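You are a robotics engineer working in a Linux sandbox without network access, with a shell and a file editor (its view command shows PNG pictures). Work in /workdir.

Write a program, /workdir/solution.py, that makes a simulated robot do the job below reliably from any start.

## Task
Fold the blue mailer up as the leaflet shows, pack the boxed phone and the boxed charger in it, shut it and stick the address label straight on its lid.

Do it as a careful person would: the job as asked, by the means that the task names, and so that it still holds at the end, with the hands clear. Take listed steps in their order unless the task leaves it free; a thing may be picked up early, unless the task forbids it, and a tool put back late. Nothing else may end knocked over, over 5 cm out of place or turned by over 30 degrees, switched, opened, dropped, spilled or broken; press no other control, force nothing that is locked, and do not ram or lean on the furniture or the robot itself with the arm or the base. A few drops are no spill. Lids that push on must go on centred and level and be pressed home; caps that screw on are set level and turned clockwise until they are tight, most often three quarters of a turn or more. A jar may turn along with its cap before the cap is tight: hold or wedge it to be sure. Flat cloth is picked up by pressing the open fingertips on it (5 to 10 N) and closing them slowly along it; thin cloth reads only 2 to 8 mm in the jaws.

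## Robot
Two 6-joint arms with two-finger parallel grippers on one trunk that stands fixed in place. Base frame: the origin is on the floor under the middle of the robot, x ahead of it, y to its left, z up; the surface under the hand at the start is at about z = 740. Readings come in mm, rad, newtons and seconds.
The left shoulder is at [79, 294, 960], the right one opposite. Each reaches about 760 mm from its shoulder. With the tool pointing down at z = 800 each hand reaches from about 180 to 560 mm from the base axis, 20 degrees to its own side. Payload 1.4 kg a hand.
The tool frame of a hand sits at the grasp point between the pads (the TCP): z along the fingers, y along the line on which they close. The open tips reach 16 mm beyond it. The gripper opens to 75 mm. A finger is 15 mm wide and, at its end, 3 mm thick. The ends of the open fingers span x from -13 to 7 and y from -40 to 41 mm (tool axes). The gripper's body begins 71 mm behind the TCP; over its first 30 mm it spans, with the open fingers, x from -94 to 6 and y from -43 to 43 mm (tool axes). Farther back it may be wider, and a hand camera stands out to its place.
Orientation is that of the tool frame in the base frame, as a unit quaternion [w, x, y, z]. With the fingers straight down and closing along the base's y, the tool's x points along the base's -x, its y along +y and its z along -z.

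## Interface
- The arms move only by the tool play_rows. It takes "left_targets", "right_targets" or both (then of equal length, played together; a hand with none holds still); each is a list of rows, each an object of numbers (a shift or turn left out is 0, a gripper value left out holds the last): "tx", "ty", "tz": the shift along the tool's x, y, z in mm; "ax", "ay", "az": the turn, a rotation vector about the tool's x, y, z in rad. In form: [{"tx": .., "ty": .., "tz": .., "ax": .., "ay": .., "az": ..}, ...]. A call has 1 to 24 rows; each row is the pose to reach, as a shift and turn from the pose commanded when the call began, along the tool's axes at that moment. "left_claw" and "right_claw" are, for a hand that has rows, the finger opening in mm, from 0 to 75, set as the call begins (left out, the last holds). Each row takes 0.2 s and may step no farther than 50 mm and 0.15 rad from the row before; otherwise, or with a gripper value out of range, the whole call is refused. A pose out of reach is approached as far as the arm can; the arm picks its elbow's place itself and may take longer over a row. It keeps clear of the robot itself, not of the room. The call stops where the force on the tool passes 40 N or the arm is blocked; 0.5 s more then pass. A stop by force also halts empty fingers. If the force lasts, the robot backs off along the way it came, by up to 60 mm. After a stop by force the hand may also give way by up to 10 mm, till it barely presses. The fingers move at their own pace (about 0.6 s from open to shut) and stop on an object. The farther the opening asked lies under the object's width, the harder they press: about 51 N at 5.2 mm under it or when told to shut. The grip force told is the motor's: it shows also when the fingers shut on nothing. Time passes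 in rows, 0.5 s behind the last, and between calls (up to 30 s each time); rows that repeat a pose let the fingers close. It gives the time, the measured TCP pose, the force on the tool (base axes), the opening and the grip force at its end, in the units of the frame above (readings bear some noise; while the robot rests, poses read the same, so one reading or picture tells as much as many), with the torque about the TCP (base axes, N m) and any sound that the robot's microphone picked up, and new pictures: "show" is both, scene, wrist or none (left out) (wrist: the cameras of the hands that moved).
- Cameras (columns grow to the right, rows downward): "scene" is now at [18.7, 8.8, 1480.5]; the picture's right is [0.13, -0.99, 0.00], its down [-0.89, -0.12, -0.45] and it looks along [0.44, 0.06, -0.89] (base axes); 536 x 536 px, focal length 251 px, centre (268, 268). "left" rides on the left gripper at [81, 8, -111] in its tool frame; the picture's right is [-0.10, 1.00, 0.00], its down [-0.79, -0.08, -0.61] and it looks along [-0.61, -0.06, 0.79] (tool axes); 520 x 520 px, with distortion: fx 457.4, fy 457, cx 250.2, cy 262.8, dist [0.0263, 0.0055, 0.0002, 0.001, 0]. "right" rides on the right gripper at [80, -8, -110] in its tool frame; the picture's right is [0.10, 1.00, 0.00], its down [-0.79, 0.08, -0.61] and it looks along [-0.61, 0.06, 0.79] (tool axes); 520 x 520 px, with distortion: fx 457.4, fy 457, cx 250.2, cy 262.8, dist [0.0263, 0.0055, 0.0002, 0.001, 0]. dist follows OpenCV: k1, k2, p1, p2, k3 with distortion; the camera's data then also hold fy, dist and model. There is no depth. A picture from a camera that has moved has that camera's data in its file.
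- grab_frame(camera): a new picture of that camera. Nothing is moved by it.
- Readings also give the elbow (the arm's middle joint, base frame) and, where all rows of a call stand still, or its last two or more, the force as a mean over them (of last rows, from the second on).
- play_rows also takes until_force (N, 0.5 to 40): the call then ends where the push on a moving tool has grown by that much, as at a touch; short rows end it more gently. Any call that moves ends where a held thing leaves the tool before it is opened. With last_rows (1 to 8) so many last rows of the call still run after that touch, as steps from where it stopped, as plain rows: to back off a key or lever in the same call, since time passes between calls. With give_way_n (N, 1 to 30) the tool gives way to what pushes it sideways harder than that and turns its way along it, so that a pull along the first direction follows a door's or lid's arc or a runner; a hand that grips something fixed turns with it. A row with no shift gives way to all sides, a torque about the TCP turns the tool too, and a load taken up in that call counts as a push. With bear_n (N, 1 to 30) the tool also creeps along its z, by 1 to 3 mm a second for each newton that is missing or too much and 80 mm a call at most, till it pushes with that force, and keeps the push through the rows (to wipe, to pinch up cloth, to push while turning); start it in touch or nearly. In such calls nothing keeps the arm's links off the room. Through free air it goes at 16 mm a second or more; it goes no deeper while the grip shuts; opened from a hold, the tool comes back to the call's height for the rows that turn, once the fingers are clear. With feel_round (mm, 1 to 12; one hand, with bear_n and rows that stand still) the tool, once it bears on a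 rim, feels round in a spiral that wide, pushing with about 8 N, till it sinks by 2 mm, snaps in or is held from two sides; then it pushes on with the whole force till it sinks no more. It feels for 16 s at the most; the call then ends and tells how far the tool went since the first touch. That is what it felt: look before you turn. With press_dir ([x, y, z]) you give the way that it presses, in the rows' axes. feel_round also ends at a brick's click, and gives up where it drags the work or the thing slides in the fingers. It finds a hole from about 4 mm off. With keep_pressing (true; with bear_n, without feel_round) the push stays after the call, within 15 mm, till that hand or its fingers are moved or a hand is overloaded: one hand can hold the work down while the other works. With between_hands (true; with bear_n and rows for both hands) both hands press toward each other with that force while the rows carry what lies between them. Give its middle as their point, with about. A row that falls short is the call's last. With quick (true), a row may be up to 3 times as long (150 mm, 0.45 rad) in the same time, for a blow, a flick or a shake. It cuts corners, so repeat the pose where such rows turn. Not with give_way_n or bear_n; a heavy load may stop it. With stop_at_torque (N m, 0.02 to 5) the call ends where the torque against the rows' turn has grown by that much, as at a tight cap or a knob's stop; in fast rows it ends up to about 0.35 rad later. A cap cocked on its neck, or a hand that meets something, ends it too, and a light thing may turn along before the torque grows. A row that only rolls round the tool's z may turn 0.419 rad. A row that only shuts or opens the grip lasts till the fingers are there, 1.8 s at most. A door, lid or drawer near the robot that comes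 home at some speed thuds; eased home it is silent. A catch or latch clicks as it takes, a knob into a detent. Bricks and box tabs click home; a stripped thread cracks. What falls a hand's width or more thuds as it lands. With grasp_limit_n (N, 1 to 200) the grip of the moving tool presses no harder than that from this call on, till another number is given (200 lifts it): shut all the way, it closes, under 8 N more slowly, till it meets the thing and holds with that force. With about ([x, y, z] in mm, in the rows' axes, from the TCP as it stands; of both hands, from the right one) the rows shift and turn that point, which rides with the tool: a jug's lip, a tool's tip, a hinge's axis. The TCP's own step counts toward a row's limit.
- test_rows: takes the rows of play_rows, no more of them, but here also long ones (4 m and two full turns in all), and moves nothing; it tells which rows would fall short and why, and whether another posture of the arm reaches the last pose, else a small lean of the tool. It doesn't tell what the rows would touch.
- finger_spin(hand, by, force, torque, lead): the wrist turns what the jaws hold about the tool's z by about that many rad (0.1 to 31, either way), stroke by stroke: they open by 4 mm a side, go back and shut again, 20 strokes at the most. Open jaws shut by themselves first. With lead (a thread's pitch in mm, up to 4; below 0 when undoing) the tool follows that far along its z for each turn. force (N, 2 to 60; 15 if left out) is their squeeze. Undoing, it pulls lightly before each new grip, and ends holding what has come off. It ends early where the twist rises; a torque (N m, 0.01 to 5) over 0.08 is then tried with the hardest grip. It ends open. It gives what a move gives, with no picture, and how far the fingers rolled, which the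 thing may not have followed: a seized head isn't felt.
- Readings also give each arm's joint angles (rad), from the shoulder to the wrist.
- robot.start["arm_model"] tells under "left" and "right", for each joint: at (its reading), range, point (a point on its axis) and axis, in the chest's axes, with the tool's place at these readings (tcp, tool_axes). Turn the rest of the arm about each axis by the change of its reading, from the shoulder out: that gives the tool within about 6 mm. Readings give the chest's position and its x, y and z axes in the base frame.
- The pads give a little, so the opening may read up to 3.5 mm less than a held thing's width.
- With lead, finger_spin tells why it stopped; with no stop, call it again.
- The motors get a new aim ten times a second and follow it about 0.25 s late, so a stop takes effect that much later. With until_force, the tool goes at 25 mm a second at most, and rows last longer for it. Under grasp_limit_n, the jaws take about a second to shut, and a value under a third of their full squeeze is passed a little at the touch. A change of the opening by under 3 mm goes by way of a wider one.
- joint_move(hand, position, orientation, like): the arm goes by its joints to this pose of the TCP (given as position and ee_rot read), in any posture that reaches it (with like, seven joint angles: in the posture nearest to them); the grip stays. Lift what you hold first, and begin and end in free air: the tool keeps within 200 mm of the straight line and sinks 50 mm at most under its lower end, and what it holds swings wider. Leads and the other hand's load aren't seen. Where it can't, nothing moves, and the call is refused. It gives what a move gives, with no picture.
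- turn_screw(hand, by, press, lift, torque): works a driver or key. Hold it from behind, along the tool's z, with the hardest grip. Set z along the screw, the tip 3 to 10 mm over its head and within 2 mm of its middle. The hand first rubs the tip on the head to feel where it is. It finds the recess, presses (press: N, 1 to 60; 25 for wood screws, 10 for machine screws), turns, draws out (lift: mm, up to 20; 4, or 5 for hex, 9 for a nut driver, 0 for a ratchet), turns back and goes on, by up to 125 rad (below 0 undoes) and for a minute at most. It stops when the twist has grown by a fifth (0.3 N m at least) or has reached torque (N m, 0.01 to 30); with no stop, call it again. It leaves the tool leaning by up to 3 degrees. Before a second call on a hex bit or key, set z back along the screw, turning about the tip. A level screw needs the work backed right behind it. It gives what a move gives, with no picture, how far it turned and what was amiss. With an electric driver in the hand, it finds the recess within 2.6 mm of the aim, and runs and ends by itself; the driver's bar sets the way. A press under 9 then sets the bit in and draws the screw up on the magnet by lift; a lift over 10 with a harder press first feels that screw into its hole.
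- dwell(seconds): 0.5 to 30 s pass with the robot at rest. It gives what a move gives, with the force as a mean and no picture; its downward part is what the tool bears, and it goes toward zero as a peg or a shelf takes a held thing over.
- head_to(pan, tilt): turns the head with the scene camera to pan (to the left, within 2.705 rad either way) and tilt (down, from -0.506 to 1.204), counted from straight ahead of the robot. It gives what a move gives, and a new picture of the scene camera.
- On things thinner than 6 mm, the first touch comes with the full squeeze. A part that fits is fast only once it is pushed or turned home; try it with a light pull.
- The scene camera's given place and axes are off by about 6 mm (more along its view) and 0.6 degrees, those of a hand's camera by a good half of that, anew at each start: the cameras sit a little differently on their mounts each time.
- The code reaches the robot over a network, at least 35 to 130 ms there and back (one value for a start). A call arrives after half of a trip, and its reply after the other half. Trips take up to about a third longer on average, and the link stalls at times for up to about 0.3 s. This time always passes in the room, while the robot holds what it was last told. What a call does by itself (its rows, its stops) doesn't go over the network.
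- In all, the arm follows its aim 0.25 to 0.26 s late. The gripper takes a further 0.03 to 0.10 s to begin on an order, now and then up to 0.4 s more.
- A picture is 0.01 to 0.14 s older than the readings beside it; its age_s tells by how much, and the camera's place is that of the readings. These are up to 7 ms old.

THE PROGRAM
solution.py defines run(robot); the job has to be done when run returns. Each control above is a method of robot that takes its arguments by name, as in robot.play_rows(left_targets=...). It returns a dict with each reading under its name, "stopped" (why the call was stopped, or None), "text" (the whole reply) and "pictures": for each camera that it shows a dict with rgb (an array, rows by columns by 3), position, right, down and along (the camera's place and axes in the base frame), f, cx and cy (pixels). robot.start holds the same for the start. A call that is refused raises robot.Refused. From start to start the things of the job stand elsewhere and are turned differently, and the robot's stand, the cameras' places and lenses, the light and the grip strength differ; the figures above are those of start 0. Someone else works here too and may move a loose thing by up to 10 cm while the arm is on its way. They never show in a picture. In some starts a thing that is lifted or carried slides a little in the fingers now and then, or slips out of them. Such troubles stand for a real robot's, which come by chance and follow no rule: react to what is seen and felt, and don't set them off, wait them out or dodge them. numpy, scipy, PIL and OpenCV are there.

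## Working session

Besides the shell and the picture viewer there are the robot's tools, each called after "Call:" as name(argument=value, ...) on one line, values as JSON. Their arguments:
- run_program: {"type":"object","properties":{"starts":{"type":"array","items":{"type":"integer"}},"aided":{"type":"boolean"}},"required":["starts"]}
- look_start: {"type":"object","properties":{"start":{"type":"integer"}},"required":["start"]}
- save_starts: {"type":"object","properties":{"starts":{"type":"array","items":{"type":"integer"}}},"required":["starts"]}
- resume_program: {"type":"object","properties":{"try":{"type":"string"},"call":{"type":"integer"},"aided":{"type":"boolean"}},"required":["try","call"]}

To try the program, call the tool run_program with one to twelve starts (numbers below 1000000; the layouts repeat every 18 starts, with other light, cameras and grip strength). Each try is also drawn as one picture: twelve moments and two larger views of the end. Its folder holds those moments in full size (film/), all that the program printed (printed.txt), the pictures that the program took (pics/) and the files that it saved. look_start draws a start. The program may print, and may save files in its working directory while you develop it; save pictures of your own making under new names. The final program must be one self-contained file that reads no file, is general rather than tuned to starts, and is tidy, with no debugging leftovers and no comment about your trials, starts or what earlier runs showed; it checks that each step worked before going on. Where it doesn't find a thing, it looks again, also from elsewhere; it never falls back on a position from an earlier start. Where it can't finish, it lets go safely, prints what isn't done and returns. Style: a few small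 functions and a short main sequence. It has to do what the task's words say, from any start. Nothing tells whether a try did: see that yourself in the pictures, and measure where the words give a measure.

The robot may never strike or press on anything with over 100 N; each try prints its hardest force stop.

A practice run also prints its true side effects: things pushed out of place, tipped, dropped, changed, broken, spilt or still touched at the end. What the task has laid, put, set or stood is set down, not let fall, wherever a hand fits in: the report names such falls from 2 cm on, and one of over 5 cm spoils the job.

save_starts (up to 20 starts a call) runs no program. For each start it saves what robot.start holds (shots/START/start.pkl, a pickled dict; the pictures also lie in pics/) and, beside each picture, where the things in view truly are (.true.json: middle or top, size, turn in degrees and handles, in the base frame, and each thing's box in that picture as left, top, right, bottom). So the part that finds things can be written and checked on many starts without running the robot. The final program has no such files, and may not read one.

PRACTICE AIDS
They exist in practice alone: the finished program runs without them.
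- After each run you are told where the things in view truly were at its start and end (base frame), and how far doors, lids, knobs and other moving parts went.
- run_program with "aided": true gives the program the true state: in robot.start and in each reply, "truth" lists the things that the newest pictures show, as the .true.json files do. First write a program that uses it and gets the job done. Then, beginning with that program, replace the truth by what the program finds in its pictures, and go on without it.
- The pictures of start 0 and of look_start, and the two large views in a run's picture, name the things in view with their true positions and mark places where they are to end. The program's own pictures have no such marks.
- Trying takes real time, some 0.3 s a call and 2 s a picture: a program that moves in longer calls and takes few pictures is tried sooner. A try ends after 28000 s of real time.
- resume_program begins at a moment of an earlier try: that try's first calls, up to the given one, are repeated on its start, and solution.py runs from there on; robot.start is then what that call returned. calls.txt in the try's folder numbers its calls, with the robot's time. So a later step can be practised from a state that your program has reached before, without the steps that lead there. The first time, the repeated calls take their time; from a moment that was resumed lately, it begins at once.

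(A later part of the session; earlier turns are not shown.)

```bash
cd /workdir; ls; ls dev; wc -l dev/*.py; cat solution.py
```

```text
dev
pics
runs
shots
solution.py
start0
v
__pycache__
box.py
cal.pkl
clr.py
clr2.py
ctl.py
errm.py
exp.py
fitfk.py
fits.pkl
geo.py
kin.py
last.sh
lay.py
mkcal.py
opt.py
plan.py
raw.py
servo.py
srch.py
st.py
sweep_back.py
t.py
t2.py
tmpl.py
vis0.py
   29 dev/box.py
   26 dev/clr.py
   19 dev/clr2.py
  144 dev/ctl.py
   33 dev/errm.py
  205 dev/exp.py
   35 dev/fitfk.py
   48 dev/geo.py
  107 dev/kin.py
   23 dev/lay.py
   24 dev/mkcal.py
   47 dev/opt.py
   35 dev/plan.py
   26 dev/raw.py
   33 dev/servo.py
   19 dev/srch.py
  378 dev/st.py
   22 dev/sweep_back.py
    8 dev/t.py
   11 dev/t2.py
   75 dev/tmpl.py
   15 dev/vis0.py
 1362 total
import sys; sys.path.insert(0,'/workdir/dev')
from st import *
QUIET+=['lfe','lbe','rfe','rbe','lo','ro','li','ri','lt','rt','lw','rw']
def run(robot):
    x=X.load(robot,'071_start0/state_tuck.pkl')
    try:
        h=H(x,-1,True)
        shut(x); x.keep('shut'); unpin_wall(h); H(x,1,True).park(); locate(x)
    finally: x.sheet()
```

```bash
cd /workdir/dev; cat kin.py ctl.py box.py
```

```text
import numpy as np
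from scipy.spatial.transform import Rotation as Rot

SIDE = {'left': 1, 'right': -1}
Q_MIN = np.array([-2.583, -1.535, 0.035, -1.535, 0.035, -2.059])
Q_MAX = np.array([3.019, 2.059, 3.054, 1.535, 3.106, 2.059])
FLANGE = np.array([[0., 0, 1], [0, 1, 0], [-1, 0, 0]])
DOWN = np.diag([-1., 1, -1])


def rx(a):
    c, s = np.cos(a), np.sin(a)
    return np.array([[1, 0, 0], [0, c, -s], [0, s, c]])


def ry(a):
    c, s = np.cos(a), np.sin(a)
    return np.array([[c, 0, s], [0, 1, 0], [-s, 0, c]])


def rz(a):
    c, s = np.cos(a), np.sin(a)
    return np.array([[c, -s, 0], [s, c, 0], [0, 0, 1]])


def frame(R=np.eye(3), p=(0, 0, 0)):
    T = np.eye(4)
    T[:3, :3], T[:3, 3] = R, p
    return T


def inv(T):
    return frame(T[:3, :3].T, -T[:3, :3].T @ T[:3, 3])


def apply(T, p):
    return np.asarray(p, float) @ T[:3, :3].T + T[:3, 3]


def twist(v):
    return frame(Rot.from_rotvec(v[3:]).as_matrix(), v[:3])


def untwist(T):
    return np.r_[T[:3, 3], Rot.from_matrix(T[:3, :3]).as_rotvec()]


def chain(hand, q):
    """Joint points, joint axes and the tool frame at joint angles q."""
    s = SIDE[hand]
    p0 = np.array([60., 300 * s, 960])
    R0 = rz(-s * q[0])
    p1 = p0 + R0 @ [20, 0, 0]
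    p2 = p1 + R0 @ ry(q[1]) @ [0, 0, 264]
    p3 = p2 + R0 @ ry(q[1] + q[2] - np.pi / 2) @ [245, 0, 60]
    R3 = R0 @ ry(q[1] + q[2] + q[3] - np.pi / 2)
    p4 = p3 + R3 @ [74, 0, 0]
    R4 = R3 @ rz(s * (q[4] - np.pi / 2))
    R5 = R4 @ rx(-s * q[5])
    axes = np.array([[0, 0, -s], R0[:, 1], R0[:, 1], R0[:, 1], s * R3[:, 2], -s * R4[:, 0]])
    return np.array([p0, p1, p2, p3, p4, p4]), axes, frame(R5 @ FLANGE, p4 + R5 @ [166.3, 0, -44])


def fk(hand, q):
    return chain(hand, q)[2]


def jacobian(hand, q):
    points, axes, T = chain(hand, q)
    return np.vstack([np.cross(axes, T[:3, 3] - points).T, axes.T])


def ik(hand, T):
    """Joint angles for a tool frame, or None where the arm is too short."""
    s = SIDE[hand]
    w = apply(T, [-44, 0, -166.3]) - [60, 300 * s, 960]
    turn = np.arctan2(w[1], w[0])
    M = rz(-turn) @ T[:3, :3] @ FLANGE.T
    yaw, pitch = np.arcsin(M[1, 0]), np.arctan2(-M[2, 0], M[0, 0])
    if pitch < -np.pi / 2:
        pitch += 2 * np.pi
    N = rz(-yaw) @ ry(-pitch) @ M
    u, v = np.hypot(w[0], w[1]) - 20 - 74 * np.cos(pitch), w[2] + 74 * np.sin(pitch)
    fore, d = np.hypot(245, 60), np.hypot(u, v)
    c = (d * d - 264 ** 2 - fore ** 2) / (2 * 264 * fore)
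    if abs(c) > 1:
        return None
    bend = np.arccos(c)
    q1 = np.arctan2(u, v) - np.arctan2(fore * np.sin(bend), 264 + fore * c)
    q2 = bend + np.arctan2(60, 245)
    return np.array([-s * turn, q1, q2, pitch + np.pi / 2 - q1 - q2, np.pi / 2 + s * yaw, -s * np.arctan2(N[2, 1], N[1, 1])])


def margin(hand, T):
    """How far (rad) the nearest joint is from its limit at this tool frame; below 0 if out of reach."""
    q = ik(hand, T)
    return -1. if q is None else min((q - Q_MIN).min(), (Q_MAX - q).min(), q[2] - 0.4)


def blend(A, B, t):
    turn = Rot.from_matrix(A[:3, :3].T @ B[:3, :3]).as_rotvec()
    return frame(A[:3, :3] @ Rot.from_rotvec(turn * t).as_matrix(), A[:3, 3] + t * (B[:3, 3] - A[:3, 3]))


def gap(A, B):
    d = untwist(inv(A) @ B)
    return np.linalg.norm(d[:3]), np.linalg.norm(d[3:])
from kin import *

STIFF = np.array([80, 80, 80, 10, 10, 10]) * 1e3       # N mm / rad
DRAG = np.array([6, 16, 11, 7, 3, 8]) * 1e-3           # joint friction as a lag, rad
HOME_Q = np.array([.4, .6, 1.5, 1., 1.57, 0])
# joint zeros, flex under gravity, gain errors, backlash, arm mount, camera mount
ARM_SPREAD = np.r_[.015, .02, .02, .03, .03, .05, 0, 2e-3, 4e-3, .015, .01, .01, np.full(6, .01), np.full(6, 2e-3),
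                   1, 1, 1, .01, .015, .005, 4, 4, 4, .005, .005, .005]


def sag(hand, q):
    """Torque (N m) of the arm's own weight about each joint."""
    points, axes, T = chain(hand, q)
    spots = [(points[1] + points[2]) / 2, (points[2] + points[3]) / 2, (points[3] + points[4]) / 2, apply(T, [-35, 0, -115])]
    out = np.zeros(6)
    for spot, mass, n in zip(spots, (1.4, 1., .5, .9), (2, 3, 4, 6)):
        arm = spot - points[:n]
        out[:n] += mass * 9.81e-3 * (axes[:n, 1] * arm[:, 0] - axes[:n, 0] * arm[:, 1])
    return out


def true_tool(hand, q, way, e):
    """Where the tool is at motor angles q, by the error model e."""
    base = frame(p=[60, 300 * SIDE[hand], 960])
    bent = q + e[:6] + e[6:12] * sag(hand, q) + e[12:18] * (q - HOME_Q) + e[18:24] * way
    return base @ twist(e[24:30]) @ inv(base) @ fk(hand, bent)


def read_tool(reply, hand):
    return frame(Rot.from_quat(np.array(reply[hand + '_ee_rot'])[[1, 2, 3, 0]]).as_matrix(), reply[hand + '_position'])


class Arm:
    def __init__(self, hand, reply):
        self.hand = hand
        self.err = np.zeros(len(ARM_SPREAD))
        self.aim = read_tool(reply, hand)
        self.way = np.zeros(6)
        self.load = np.zeros(6)
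        self.wrench = np.zeros(6)
        self.read(reply)
        self.goal_q = self.q
        self.goal = self.pose

    def read(self, reply):
        self.q = ik(self.hand, read_tool(reply, self.hand))
        self.width = reply[self.hand + '_width']

    @property
    def pose(self):
        return true_tool(self.hand, self.q, self.way, self.err)

    @property
    def lag(self):
        return ik(self.hand, self.aim) - self.q

    def motors(self, T):
        q = ik(self.hand, T)
        for _ in range(3):
            q = q + ik(self.hand, T) - ik(self.hand, true_tool(self.hand, q, self.way, self.err))
        return q

    def push(self):
        """Force (N) that the fingertips exert, from how far the joints lag."""
        J = jacobian(self.hand, self.q)
        arm = self.pose[:3, :3] @ [0, 0, 16]
        J = J[:3] + np.cross(J[3:].T, arm).T
        w = 1 / (STIFF * DRAG)
        return np.linalg.lstsq(J.T * w[:, None], STIFF * (self.lag - .7 * DRAG * self.way) * w, rcond=None)[0]

    def command(self, T, force):
        q = self.motors(T)
        self.way = np.clip(self.way + (q - self.goal_q) / 1.5e-3, -1, 1)
        J = jacobian(self.hand, q)
        torque = J.T @ np.r_[force[:3], np.cross(T[:3, :3] @ [0, 0, 16], force[:3]) + (force[3:] if len(force) > 3 else 0)]
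        self.goal, self.goal_q, self.wrench = T, q, force
        shift, turn = gap(fk(self.hand, q), fk(self.hand, q + torque / STIFF))
        give = torque / STIFF / max(1, shift / 92, turn / .3)
        return fk(self.hand, np.clip(q + DRAG * self.way + give, Q_MIN + .02, Q_MAX - .02))

    def mend(self):
        """The aim that takes out what the joints still miss of their goal."""
        miss = self.goal_q - self.q
        back = (miss * self.way < 0) & (np.abs(miss) > 2e-3)
        step = miss * np.where((miss * self.way > 0) | back, 1, 0) + np.where(back, -1.6 * DRAG * self.way, 0)
        self.way = np.where(back, -self.way, self.way)
        return fk(self.hand, ik(self.hand, self.aim) + np.clip(step, -.04, .04))


def lean(yaw, to=0., tilt=0.):
    """Fingers down with the camera looking toward yaw, then tilted to point toward `to` (degrees)."""
    yaw, to, tilt = np.radians([yaw, to, tilt])
    return rz(to) @ ry(-tilt) @ rz(yaw - to) @ DOWN


def at(point, R, finger=0.):
    """The tool frame that puts the fingertips, or the tip `finger` mm along y, on a point."""
    return frame(R, np.asarray(point, float) - R @ [0, finger, 16])


class Rig:
    def __init__(self, robot):
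        self.robot = robot
        self.reply = robot.start
        self.arms = {hand: Arm(hand, robot.start) for hand in SIDE}

    def play(self, aims, **options):
        rows = {hand + '_targets': [dict(zip(('tx', 'ty', 'tz', 'ax', 'ay', 'az'), map(float, untwist(inv(self.arms[hand].aim) @ T))))
                                    for T in path] for hand, path in aims.items()}
        self.reply = self.robot.play_rows(**rows, **options)
        for hand, path in aims.items():
            self.arms[hand].aim = path[-1]
        for arm in self.arms.values():
            arm.read(self.reply)
        if 'out of reach' in self.reply['text']:
            raise RuntimeError('out of reach')
        if 'now the measured' in self.reply['text']:
            for hand, arm in self.arms.items():
                arm.aim, arm.goal, arm.goal_q, arm.wrench = read_tool(self.reply, hand), arm.pose, arm.q, np.zeros(6)

    def move(self, paths, step=25., claw=None, settle=0, hold=0, show='none', **options):
        """Take the hands through their lists of (true tool frame, wrench), side by side."""
        paths = {hand: [(self.arms[hand].goal, self.arms[hand].wrench)] + path for hand, path in paths.items()}
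        aims = {hand: [] for hand in paths}
        last = {hand: self.arms[hand].aim for hand in paths}
        for k in range(max(map(len, paths.values())) - 1):
            legs = {hand: (path[min(k, len(path) - 1)], path[min(k + 1, len(path) - 1)]) for hand, path in paths.items()}
            n = int(np.ceil(max(1, *(max(gap(A, B)[0] / step, gap(A, B)[1] / min(.11, step / 100), np.linalg.norm((g - f)[:3]) / 7)
                                     for (A, f), (B, g) in legs.values()))))
            for t in np.arange(1, n + 1) / n:
                new = {hand: self.arms[hand].command(blend(A, B, t), f + (g - f) * t) for hand, ((A, f), (B, g)) in legs.items()}
                m = int(np.ceil(max(1, *(max(d / 45, a / .14) for d, a in (gap(last[hand], new[hand]) for hand in new)))))
                for hand in new:
                    aims[hand] += [blend(last[hand], new[hand], (i + 1) / m) for i in range(m)]
                last = new
        for hand in aims:
            aims[hand] += [last[hand]] * hold
        count = len(next(iter(aims.values())))
        claws = {hand + '_claw': float(width) for hand, width in (claw or {}).items()}
        for k in range(0, count, 24):
            self.play({hand: path[k:k + 24] for hand, path in aims.items()}, show=show if k + 24 >= count and not settle else 'none', **claws, **options)
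            claws = {}
        for k in range(settle):
            self.play({hand: [self.arms[hand].mend()] for hand in paths}, show=show if k == settle - 1 else 'none')
from kin import *

UP = np.array([0, 0, 1.])
# panel: parent, a point on its crease, the way it runs from there, its outline on the flat blank
PANELS = {'base': (None, (0, 0), (1, 0), [(-51.6, -93.2), (51.6, -93.2), (51.6, 93.2), (-51.6, 93.2)]),
          'front': ('base', (-51.6, 0), (-1, 0), [(-51.6, -90), (-51.6, 90), (-114.6, 90), (-114.6, -90)]),
          'back': ('base', (51.6, 0), (1, 0), [(51.6, -90), (114.2, -90), (114.2, 90), (51.6, 90)]),
          'lid': ('back', (114.2, 0), (1, 0), [(114.2, -82.5), (215, -82.5), (215, 82.5), (114.2, 82.5)]),
          'tuck': ('lid', (215, 0), (1, 0), [(215, -77.3), (251, -77.3), (261, -74.3), (268, -67.3), (271, -57),
                                             (271, 57), (268, 67.3), (261, 74.3), (251, 77.3), (215, 77.3)])}
for s in (1, -1):
    for name, parent, y, outline in (
            ('front ear', 'front', 90, [(-112.8, 90), (-55, 90), (-54.5, 132), (-58, 137), (-98, 137), (-111.5, 112)]),
            ('back ear', 'back', 90, [(55, 90), (112.8, 90), (111.5, 112), (98, 137), (58, 137), (54.5, 132)]),
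            ('wing', 'lid', 82.5, [(116, 82.5), (207.2, 82.5), (188.3, 136), (158, 136), (139.5, 124), (127.3, 110.5), (120.3, 97)]),
            ('outer', 'base', 93.2, [(-51.6, 93.2), (51.6, 93.2), (53, 156.3), (-53, 156.3)]),
            ('top', ('outer', s), 156.3, [(-48.4, 156.3), (48.4, 156.3), (48.2, 163), (-48.2, 163)]),
            ('inner', ('top', s), 163, [(-48.2, 163), (48.2, 163), (46, 223.3), (-46, 223.3)])):
        PANELS[name, s] = (parent, (0, y * s), (0, s), [(a, b * s) for a, b in outline][::s])


def folded(angles):
    """The frame that carries each panel's points from the flat blank to where they are at these angles (degrees)."""
    frames = {None: np.eye(4)}
    for name, (parent, point, out, _) in PANELS.items():
        R = Rot.from_rotvec(np.cross([*out, 0], UP) * np.radians(angles.get(name, 0))).as_matrix()
        pivot = np.array([*point, 1.5])
        frames[name] = frames[parent] @ frame(R, pivot - R @ pivot)
    return frames
```

```bash
cd /workdir/dev; cat exp.py geo.py plan.py
```

```text
import pickle, cv2, os
from ctl import *
from box import *
import geo
np.set_printoptions(precision=1,suppress=True,linewidth=220)
AB={'front wall':'F','back wall':'B','lid':'Lid','tuck flap':'Tk','left front ear':'lfe','right front ear':'rfe','left back ear':'lbe','right back ear':'rbe','left outer wall':'lo','left wall top':'lt','left inner wall':'li','right outer wall':'ro','right wall top':'rt','right inner wall':'ri','left lid wing':'lw','right lid wing':'rw'}
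KEY={'front wall':'front','back wall':'back','lid':'lid','tuck flap':'tuck',**{f'{h} {a}':(b,s) for h,s in SIDE.items() for a,b in (('front ear','front ear'),('back ear','back ear'),('outer wall','outer'),('wall top','top'),('inner wall','inner'),('lid wing','wing'))}}
FINE=[]; QUIET=[]
class Spy:
    def __init__(s,robot,n=0): s.r=robot; s.n=n; s.start=robot.start; s.Refused=robot.Refused; s.pics=[]; s.last=robot.start; s.tag=''; s.rec=[]
    def __getattr__(s,name):
        def f(**kw):
            r=getattr(s.r,name)(**kw); s.n+=1
            extra=[l for l in r['text'].split('\n') if not l.startswith(('left_','right_','chest','head','clock','taken','stops so')) and 'joints allow' not in l]
            if extra: print('   !',s.n,extra)
            for c,p in (r.get('pictures') or {}).items():
                s.pics.append((s.n,c,s.tag,p))
            s.last=r
            return r
        return f
def truth(r): return {t['name']:t for t in r.get('truth',[])}
def angles(r):
    T=truth(r); o=' '.join(f"{a}={T['blue mailer '+n]['now']:.{int(a in FINE)}f}" for n,a in AB.items() if 'blue mailer '+n in T and a not in QUIET and abs(T['blue mailer '+n]['now'])>1.5)
    if 'blue mailer' in T: m=T['blue mailer']; o=f"M{[int(v) for v in m['centre']]} {m['yaw']+90:.0f} t{m['tilt']:.0f} "+o
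    return o
class X(Rig):
    def play(s,aims,**o):
        q0={h:a.q for h,a in s.arms.items()}; a0={h:ik(h,a.aim) for h,a in s.arms.items()}
        Rig.play(s,aims,**o)
        with open('servo.pkl','ab') as f:
            for h in aims:
                a=s.arms[h]; pickle.dump(dict(h=h,n=s.robot.n,q0=q0[h],path=[a0[h]]+[ik(h,T) for T in aims[h]],q=a.q,way=a.way,wrench=a.wrench,goal=a.goal_q,F=s.reply[h+'_contact_force'],tq=s.reply[h+'_ft_torque']),f)
    def setup(s,start):
        E,s.M=pickle.load(open('/workdir/dev/cal.pkl','rb'))[start]
        for h,a in s.arms.items(): a.err=E[h]; a.goal=a.pose
    def rep(s,tag,hands=('left','right')):
        o=f'{s.robot.n:3d} {tag:10s}'
        for h in hands:
            a=s.arms[h]; p=apply(inv(s.M)@a.pose,[0,0,16]); g=apply(inv(s.M)@a.goal,[0,0,16])
            o+=f' {h[0]} {p} e{p-g} f{s.M[:3,:3].T@a.push()} w{a.width:.0f} r{np.linalg.norm(s.reply[h+"_contact_force"]):.0f}'
        print(o,'|',angles(s.robot.last),s.check())
    def check(s):
        A=s.known(); L,R=[s.arms[h] for h in SIDE]; d=geo.dist(geo.parts('left',L.pose,L.width),geo.parts('right',R.pose,R.width))[0]
        o=[f'{d[1]}~{d[2]}:{d[0]:.0f}'] if d[0]<20 else []
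        return ' '.join(o+[t for h in SIDE for t in geo.touching(h,s.arms[h].pose,s.arms[h].width,s.M,A)])
    def known(s):
        s.A=getattr(s,'A',{})
        for n,t in truth(s.robot.last).items():
            if 'now' in t and n[12:] in KEY: s.A[KEY[n[12:]]]=t['now']
        return s.A
    def go(s,left=None,right=None,fl=None,fr=None,cl=None,cr=None,tag=None,**kw):
        """poses: T, (T,f) or lists of these, in the mailer frame; fl/fr ramp over plain T's"""
        P={}
        for h,T,f in (('left',left,fl),('right',right,fr)):
            if T is None: continue
            T=T if isinstance(T,list) else [T]; six=lambda f:np.resize(np.r_[(np.array(f,float).reshape(-1,3)@s.M[:3,:3].T).ravel(),0,0,0],6)
            f0=s.arms[h].wrench; f1=six(f if f is not None else [0,0,0])
            P[h]=[(s.M@t[0],six(t[1])) if isinstance(t,tuple) else (s.M@t,f1) for i,t in enumerate(T)]
            m=min(margin(h,t[0]) for t in P[h])
            if m<.05: print('MARGIN',tag,h,m)
        s.robot.tag=tag or ''
        s.move(P,claw={h:c for h,c in (('left',cl),('right',cr)) if c is not None},**kw)
        if tag: s.rep(tag,list(P))
    def two(s,sd,a=None,b=None,ca=None,cb=None,**kw):
        """a: poses of the hand on side sd, written as for the left; b: the other hand"""
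        if sd>0: s.go(left=a,right=b,cl=ca,cr=cb,**kw)
        else: s.go(right=mirror(a),left=mirror(b),cr=ca,cl=cb,**kw)
    def snap(s,*cams,tag=''):
        s.robot.tag=tag
        for c in cams:
            r=s.robot.grab_frame(camera=c); print('    snap',s.robot.n,c,tag,angles(r))
    def keep(s,name):
        rob=s.robot; s.robot=None; s.n=rob.n; rep=s.reply; s.reply=None
        pickle.dump(s,open(f'state_{name}.pkl','wb')); s.robot=rob; s.reply=rep; print('KEEP',name,rob.n)
    @staticmethod
    def load(robot,path):
        s=pickle.load(open('/workdir/runs/'+path,'rb')); s.robot=Spy(robot,s.n); s.reply=robot.start; return s
    def sheet(s,cols=4,size=390):
        ims=[]
        for n,c,tag,p in s.robot.pics:
            im=p['rgb'][:,:,::-1]
            if c=='scene':
                from vis0 import project,cam_frame
                u=project(p,cam_frame(p),s.M[:3,3]+[20,0,30]).astype(int); im=im[max(0,u[1]-90):u[1]+90,max(0,u[0]-90):u[0]+90]
            else: im=im[::-1,::-1]
            im=cv2.resize((255*(im/255.)**.7).astype(np.uint8),(size,size),interpolation=cv2.INTER_CUBIC if c=='scene' else cv2.INTER_AREA)
            cv2.putText(im,f'{n} {c} {tag}',(4,18),0,.6,(0,255,255),2); ims.append(im)
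        while len(ims)%cols: ims.append(ims[0]*0)
        for k in range(0,len(ims),cols*3):
            part=ims[k:k+cols*3]
            cv2.imwrite(f'/workdir/v/s{k//(cols*3)}.png',np.vstack([np.hstack(part[i:i+cols]) for i in range(0,len(part),cols)]))

import sys
sys.stdout=open('log.txt','w',buffering=1)
def tip(x,h): return apply(inv(x.M)@x.arms[h].pose,[0,0,16])
def frc(x,h): return x.M[:3,:3].T@x.arms[h].push()
def one(x,h,T,f=None,c=None,**kw): x.go(**{h:T,'f'+h[0]:f,'c'+h[0]:c},**kw)
def catch(x,h,edge,inward,R,N=4):
    """tip on the table, against the edge; returns the tip's place"""
    edge,inward=np.array(edge,float),np.array(inward,float); Z=np.array([0,0,1.])
    one(x,h,at(edge-10*inward+10*Z,R),step=15,settle=1)
    one(x,h,at(edge-9*inward+1*Z,R),[0,0,-1.5],step=3,tag='down')
    z0=tip(x,h)[2]
    one(x,h,at(edge-2*inward+z0*Z,R),2*inward-1*Z,step=3,tag='in')
    one(x,h,at(edge-2*inward+z0*Z,R),N*inward-2.*Z,step=3,tag='in')
    return tip(x,h)
def arc(hinge,out,a,r,off=0.):
    """point at angle a (deg) round a hinge, r along the panel, off on its outer side"""
    a=np.radians(a); out=np.array(out,float); Z=np.array([0,0,1.])
    return np.array(hinge,float)+r*(np.cos(a)*out+np.sin(a)*Z)+off*(np.sin(a)*out-np.cos(a)*Z)

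def wr(*pairs):
    """wrench about the tip centre from (offset, force) pairs"""
    return np.r_[sum(np.array(f,float) for o,f in pairs),sum(np.cross(o,f) for o,f in pairs)]
Z=np.array([0,0,1.])
def unit(a): return np.array([np.cos(np.radians(a)),np.sin(np.radians(a)),0])
def turn(axis,a): return Rot.from_rotvec(np.array(axis,float)*np.radians(a)).as_matrix()
def side(R,d):
    """+1 if the +y finger lies toward d"""
    return np.sign(R[:,1]@d)
def pin(x,h,p,R,f=(0,0,-17),c=0,finger=0,high=60):
    p=np.array(p,float)
    one(x,h,at(p+high*Z,R,finger),c=c)
    one(x,h,at(p+8*Z,R,finger),step=15,settle=1)
    one(x,h,at(p-2*Z,R,finger),step=4)
    one(x,h,at(p,R,finger),f,tag='pin')
def unpin(x,h,*path,**kw):
    g=inv(x.M)@x.arms[h].goal
    one(x,h,g); one(x,h,[frame(p=12*Z)@g,*path],**kw)
def pry(x,h,edge,out,yaw,top=32,N=17,L=8,sq=20):
    out=np.array(out,float); axis=np.cross(out,Z); p=np.array(edge,float)-70.5*out+3*Z
    R=lambda a:turn(axis,a)@lean(yaw); sg=side(R(0),-out)
    def F(a,l):
        j=R(a)[:,1]*sg*34
        return wr((j,[0,0,-N-l]),(-j,turn(axis,a)@[0,0,l]))
    pin(x,h,p,R(-3.5),F(0,-6),75,sg*37.5)
    one(x,h,at(p,R(-3.5),sg*34),F(0,-6),0,grasp_limit_n=sq,hold=6,tag='close')
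    w=x.arms[h].width; p[:2]=apply(inv(x.M)@x.arms[h].pose,[0,sg*w/2,16])[:2]
    one(x,h,[at(p,R(a),sg*w/2) for a in (3,12)],F(12,L),step=6,tag='crack')
    w=x.arms[h].width; p[:2]=apply(inv(x.M)@x.arms[h].pose,[0,sg*w/2,16])[:2]
    one(x,h,at(p,R(top),sg*w/2),F(top,L*.8),step=6,tag='pried')
    one(x,h,at(p,R(top),sg*w/2),None,75)
    one(x,h,[at(p+12*Z+6*out,R(top),sg*37),at(p+70*Z,R(10),sg*37)],tag='off',grasp_limit_n=200)
def tilt(yaw,ax,ay): return rx(np.radians(-ay))@ry(np.radians(ax))@lean(yaw)
def locate(x):
    """update the mailer frame from truth (rounded to 1 mm / 1 deg; the yaw from the hinge points)"""
    r=x.robot.grab_frame(camera='scene'); T=truth(r); x.known(); m=T['blue mailer']
    P,Q=[(0,0)],[m['centre'][:2]]
    for n,p in (('front wall',(-51.6,0)),('back wall',(51.6,0)),('left outer wall',(0,93.2)),('right outer wall',(0,-93.2))):
        if 'blue mailer '+n in T: P.append(p); Q.append(T['blue mailer '+n]['pivot'][:2])
    P,Q=np.array(P,float),np.array(Q,float); a=np.radians(m['yaw']+90)
    H=(P-P.mean(0)).T@(Q-Q.mean(0))
    if len(P)>3: a=np.arctan2(H[0,1]-H[1,0],H[0,0]+H[1,1])
    x.M=frame(rz(a),[*(Q.mean(0)-rz(a)[:2,:2]@P.mean(0)),740]); print('    located',x.robot.n,x.M[:2,3],round(np.degrees(a),1),angles(r))
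def park(x,*hands):
    for h in hands:
        g=inv(x.M)@x.arms[h].goal; up=frame(p=max(0,110-g[2,3])*Z)@g
        one(x,h,[up,inv(x.M)@at([330,x.M[1,3]+SIDE[h]*270,890],lean(0,0,10))],step=40)
def drag(x,h,to,yaw=0):
    R=lean(90*-SIDE[h]); pin(x,h,[-10,0,3],R,(0,0,-16),75); M=frame(rz(np.radians(yaw)),[*to,740]); D=inv(x.M)@M
    f=D[:3,3]/(np.linalg.norm(D[:3,3])+3)*5.5
    one(x,h,D@at([-10,0,3],R),f+[0,0,-16],step=8,tag='drag'); unpin(x,h)

FLIP=np.diag([1.,-1,1,1])
def mirror(w):
    if w is None: return None
    if isinstance(w,list): return [mirror(t) for t in w]
    if isinstance(w,tuple): return (FLIP@w[0]@FLIP,np.resize(np.r_[w[1],0,0,0],6)*[1,-1,1,-1,1,-1])
    return FLIP@w@FLIP
HAND={1:'left',-1:'right'}
def here(x,sd,other=False):
    """the goal of the hand on side sd (or of the other), in the left convention"""
    g=inv(x.M)@x.arms[HAND[-sd if other else sd]].goal
    return g if sd>0 else mirror(g)
def up(T,z): return frame(p=z*Z)@T
def pin2(x,sd,p,R,N=18,high=70,other=True,c=0):
    p=np.array(p,float); k='b' if other else 'a'; go=lambda w,**kw:x.two(sd,**{k:w},**kw)
    g=here(x,sd,other)
    go([up(g,max(0,high+30-g[2,3])),at(p+high*Z,R)],**{'c'+k:c},step=35)
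    go(at(p+8*Z,R),step=15,settle=1)
    go([(at(p-1*Z,R),[0,0,0]),(at(p,R),[0,0,-N])],step=4,tag='pin')
def pry2(x,sd,edge,out,yaw,span=59,gape=75,top=32,N=19,O=7,L=8,sq=20,st=0,show='none'):
    out=np.array(out,float); axis=np.cross(out,Z); p=np.array(edge,float)-(gape-4.5)*out+3*Z; h=HAND[sd]
    go=lambda w,c=None,**kw:x.two(sd,w,ca=c,show=show if kw.get('tag') else 'none',**kw)
    R=lambda a:turn(axis,a)@lean(yaw)@ry(np.radians(st)); sg=side(R(0),-out)
    def F(a,l,n=N):
        j=R(a)[:,1]*sg*(span/2+2)
        return wr((j,[0,0,-n-l]),(-j,turn(axis,a)@[0,0,l]))
    def inner():
        T=inv(x.M)@x.arms[h].pose; T=T if sd>0 else mirror(T); w=x.arms[h].width
        return np.r_[apply(T,[0,sg*w/2,16])[:2],3],sg*w/2
    g=here(x,sd); T=at(p,R(-3.5),sg*gape/2)
    go([up(g,max(0,100-g[2,3])),up(T,60)],gape,step=35)
    go(up(T,7),step=15,settle=1)
    go([(up(T,-2),[0,0,0]),(T,F(0,-O))],step=4)
    go((at(np.array(edge)-span*out+3*Z,R(-3.5),sg*span/2),F(0,-O)),span-16,grasp_limit_n=sq,hold=7,tag='close')
    p,f=inner()
    go([(at(p,R(1),f),F(0,1,N-2)),(at(p,R(14),f),F(14,L,N-4))],step=4,tag='crack')
    p,f=inner()
    if x.arms[h].width<span-10:
        go(at(p,R(14),f),gape,hold=1); go([at(p+5*Z,R(24),sg*35),at(p+70*Z,R(0),sg*37)]); return False
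    go((at(p,R(top),f),F(top,L*.8,N-6)),step=6,tag='pried')
    go(at(p,R(top),f),75)
    go([at(p+12*Z+6*out,R(top),sg*37),at(p+70*Z,R(min(top,20)),sg*37)],tag='off',grasp_limit_n=200)
    return True
import sys; sys.path.insert(0,'/workdir/dev')
from ctl import *
from scipy.spatial import cKDTree, ConvexHull
def skin(V,step=5.):
    V=np.array(V,float); out=[]
    for s in ConvexHull(V).simplices:
        a,b,c=V[s]; n=int(max(np.linalg.norm(a-b),np.linalg.norm(a-c),np.linalg.norm(b-c))/step)+1
        out+=[a+(b-a)*i/n+(c-a)*j/n for i in range(n+1) for j in range(n+1-i)]
    out=np.array(out); _,i=np.unique(np.round(out/step*1.5),axis=0,return_index=True); return np.r_[out[i],V]
def box(x,y,z): return [(a,b,c) for a in x for b in y for c in z]
def cyl(c0,c1,r):
    c0,c1=np.array(c0,float),np.array(c1,float); d=(c1-c0)/np.linalg.norm(c1-c0); u=np.cross(d,[.3,.5,.8]); u/=np.linalg.norm(u); v=np.cross(d,u)
    return [c+r*(np.cos(a)*u+np.sin(a)*v) for c in (c0,c1) for a in np.arange(12)*np.pi/6]
FING=np.r_[skin(box((-6,6),(0,3),(16,))+box((-40,6),(0,10),(-25,))),skin(box((-40,6),(0,10),(-25,))+box((-70,6),(0,24),(-62,))),skin(box((-90,6),(0,24),(-71,-62)))]
RACK=skin(box((-70,-20),(-57,57),(-73,-88)))
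BODY=skin(box((-94,6),(-43,43),(-71,-101))); MOT=skin(cyl([-44,0,-100],[-44,0,-195],30))
CAM={h:skin(box((72,105),(8*s-14,8*s+14),(-138,-105))) for h,s in SIDE.items()}; STALK=skin(box((-20,80),(-4,4),(-128,-120)))
def parts(h,T,w):
    q=ik(h,T); P,A,_=chain(h,q)
    d={'fing':apply(T,np.r_[FING+[0,w/2,0],(FING+[0,w/2,0])*[1,-1,1]]),'body':apply(T,np.r_[BODY,RACK] if w<45 else BODY),'mot':apply(T,MOT),'cam':apply(T,CAM[h]),'stalk':apply(T,STALK)}
    d['w5']=skin(cyl(P[4]-SIDE[h]*A[4]*10,P[4]+SIDE[h]*A[4]*70,30),8); d['w4']=skin(cyl(P[3]-A[3]*35,P[3]+A[3]*35,30),8)
    d['fore']=skin(cyl(P[3],P[3]+(P[2]-P[3])*.6,30),10)
    return d
def dist(A,B):
    out=[]
    for a in A:
        t=cKDTree(A[a])
        for b in B: out.append((t.query(B[b],distance_upper_bound=150)[0].min(),a,b))
    return sorted(out)

from box import *
def boxdist(P,angles):
    """distance of points (mailer frame) to each panel"""
    F=folded(angles); out={}
    for n,(_,_,_,poly) in PANELS.items():
        Q=apply(inv(F[n]),P); A=np.array(poly,float); E=np.roll(A,-1,0)-A; N=np.c_[E[:,1],-E[:,0]]/np.linalg.norm(E,axis=1)[:,None]
        N*=np.sign(((A-A.mean(0))*N).sum(1))[:,None]
        d=np.maximum(((Q[:,None,:2]-A)*N).sum(2).max(1),0); out[n]=np.hypot(d,np.maximum(np.abs(Q[:,2]-1.5)-1.5,0))
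    return out
def touching(h,T,w,M,angles,lim=4):
    o=[]
    for part,P in parts(h,T,w).items():
        if part in('fore','w4','w5'): continue
        Q=apply(inv(M),P); far=np.linalg.norm(apply(inv(T),P)[:,2:]-16,axis=1)>14
        for n,d in boxdist(Q[far],angles).items():
            if d.min()<lim: o.append(f"{h[0]}.{part}~{n if isinstance(n,str) else n[0]+'+-'[n[1]<0]}:{d.min():.0f}")
        if Q[far,2].min()<lim: o.append(f'{h[0]}.{part}~table:{Q[far,2].min():.0f}')
    return o
import sys; sys.path.insert(0,'/workdir/dev')
from ctl import *; from box import *; import geo
np.set_printoptions(precision=1,suppress=True,linewidth=220)
PLACES=[(376,36),(360,-15),(420,10),(400,130),(400,240)]
def plate(P): return np.hypot(np.maximum(P[:,0]-150,0),np.maximum(np.abs(P[:,2]-883)-10,0)).min()
def chk(tag,left=None,right=None,A={},wl=0,wr=0,places=PLACES):
    H={h:(T,w) for h,T,w in (('left',left,wl),('right',right,wr)) if T is not None}; o=f'{tag:9s}'
    for h,(T,w) in H.items():
        Ms=[frame(rz(np.radians([*p,0][2])),[*p[:2],740]) for p in places]
        o+=f' {h[0]}m '+' '.join(f'{margin(h,M@T):.2f}' for M in Ms)
        PP=[(M,np.vstack(list(geo.parts(h,M@T,w).values()))) for M in Ms if ik(h,M@T) is not None]
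        if PP:
            pl=[int(plate(P)) for M,P in PP]; wall=max((P[:,0]-M[0,3]+np.abs(P[:,1]-M[1,3])).max() for M,P in PP)
            o+=(f' plate{pl}' if min(pl)<50 else '')+(f' wall{wall:.0f}' if wall>480 else '')
    for p in places:
        M=frame(rz(np.radians([*p,0][2])),[*p[:2],740])
        if all(ik(h,M@T) is not None for h,(T,w) in H.items()):
            if len(H)==2:
                d=geo.dist(*[geo.parts(h,M@T,w) for h,(T,w) in H.items()]); o+=' | '+' '.join(f'{b}~{c}:{a:.0f}' for a,b,c in d[:2] if a<80)
            o+=' | '+' '.join(t for h,(T,w) in H.items() for t in geo.touching(h,M@T,w,M,A,6)); break
    print(o)
Z=np.array([0,0,1.])
def unit(a): return np.array([np.cos(np.radians(a)),np.sin(np.radians(a)),0])
def inpoly(P,poly):
    A=np.array(poly,float); E=np.roll(A,-1,0)-A; N=np.c_[E[:,1],-E[:,0]]/np.linalg.norm(E,axis=1)[:,None]
    N*=np.sign(((A-A.mean(0))*N).sum(1))[:,None]
    return ((P[:,None,:2]-A)*N).sum(2).max(1)<0
FINE=np.r_[geo.skin(geo.box((-6,6),(-3,3),(16,))+geo.box((-40,6),(-10,10),(-25,)),1.5),geo.FING,geo.FING*[1,-1,1],geo.BODY,geo.RACK,geo.CAM['left']]
def tilt(yaw,ax,ay):
    """fingers down, hand shifted toward +x by angle ax and toward +y by ay"""
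    return rx(np.radians(-ay))@ry(np.radians(ax))@lean(yaw)

def arc(hinge,out,a,r,off=0.):
    a=np.radians(a); out=np.array(out,float)
    return np.array(hinge,float)+r*(np.cos(a)*out+np.sin(a)*Z)+off*(np.sin(a)*out-np.cos(a)*Z)
```

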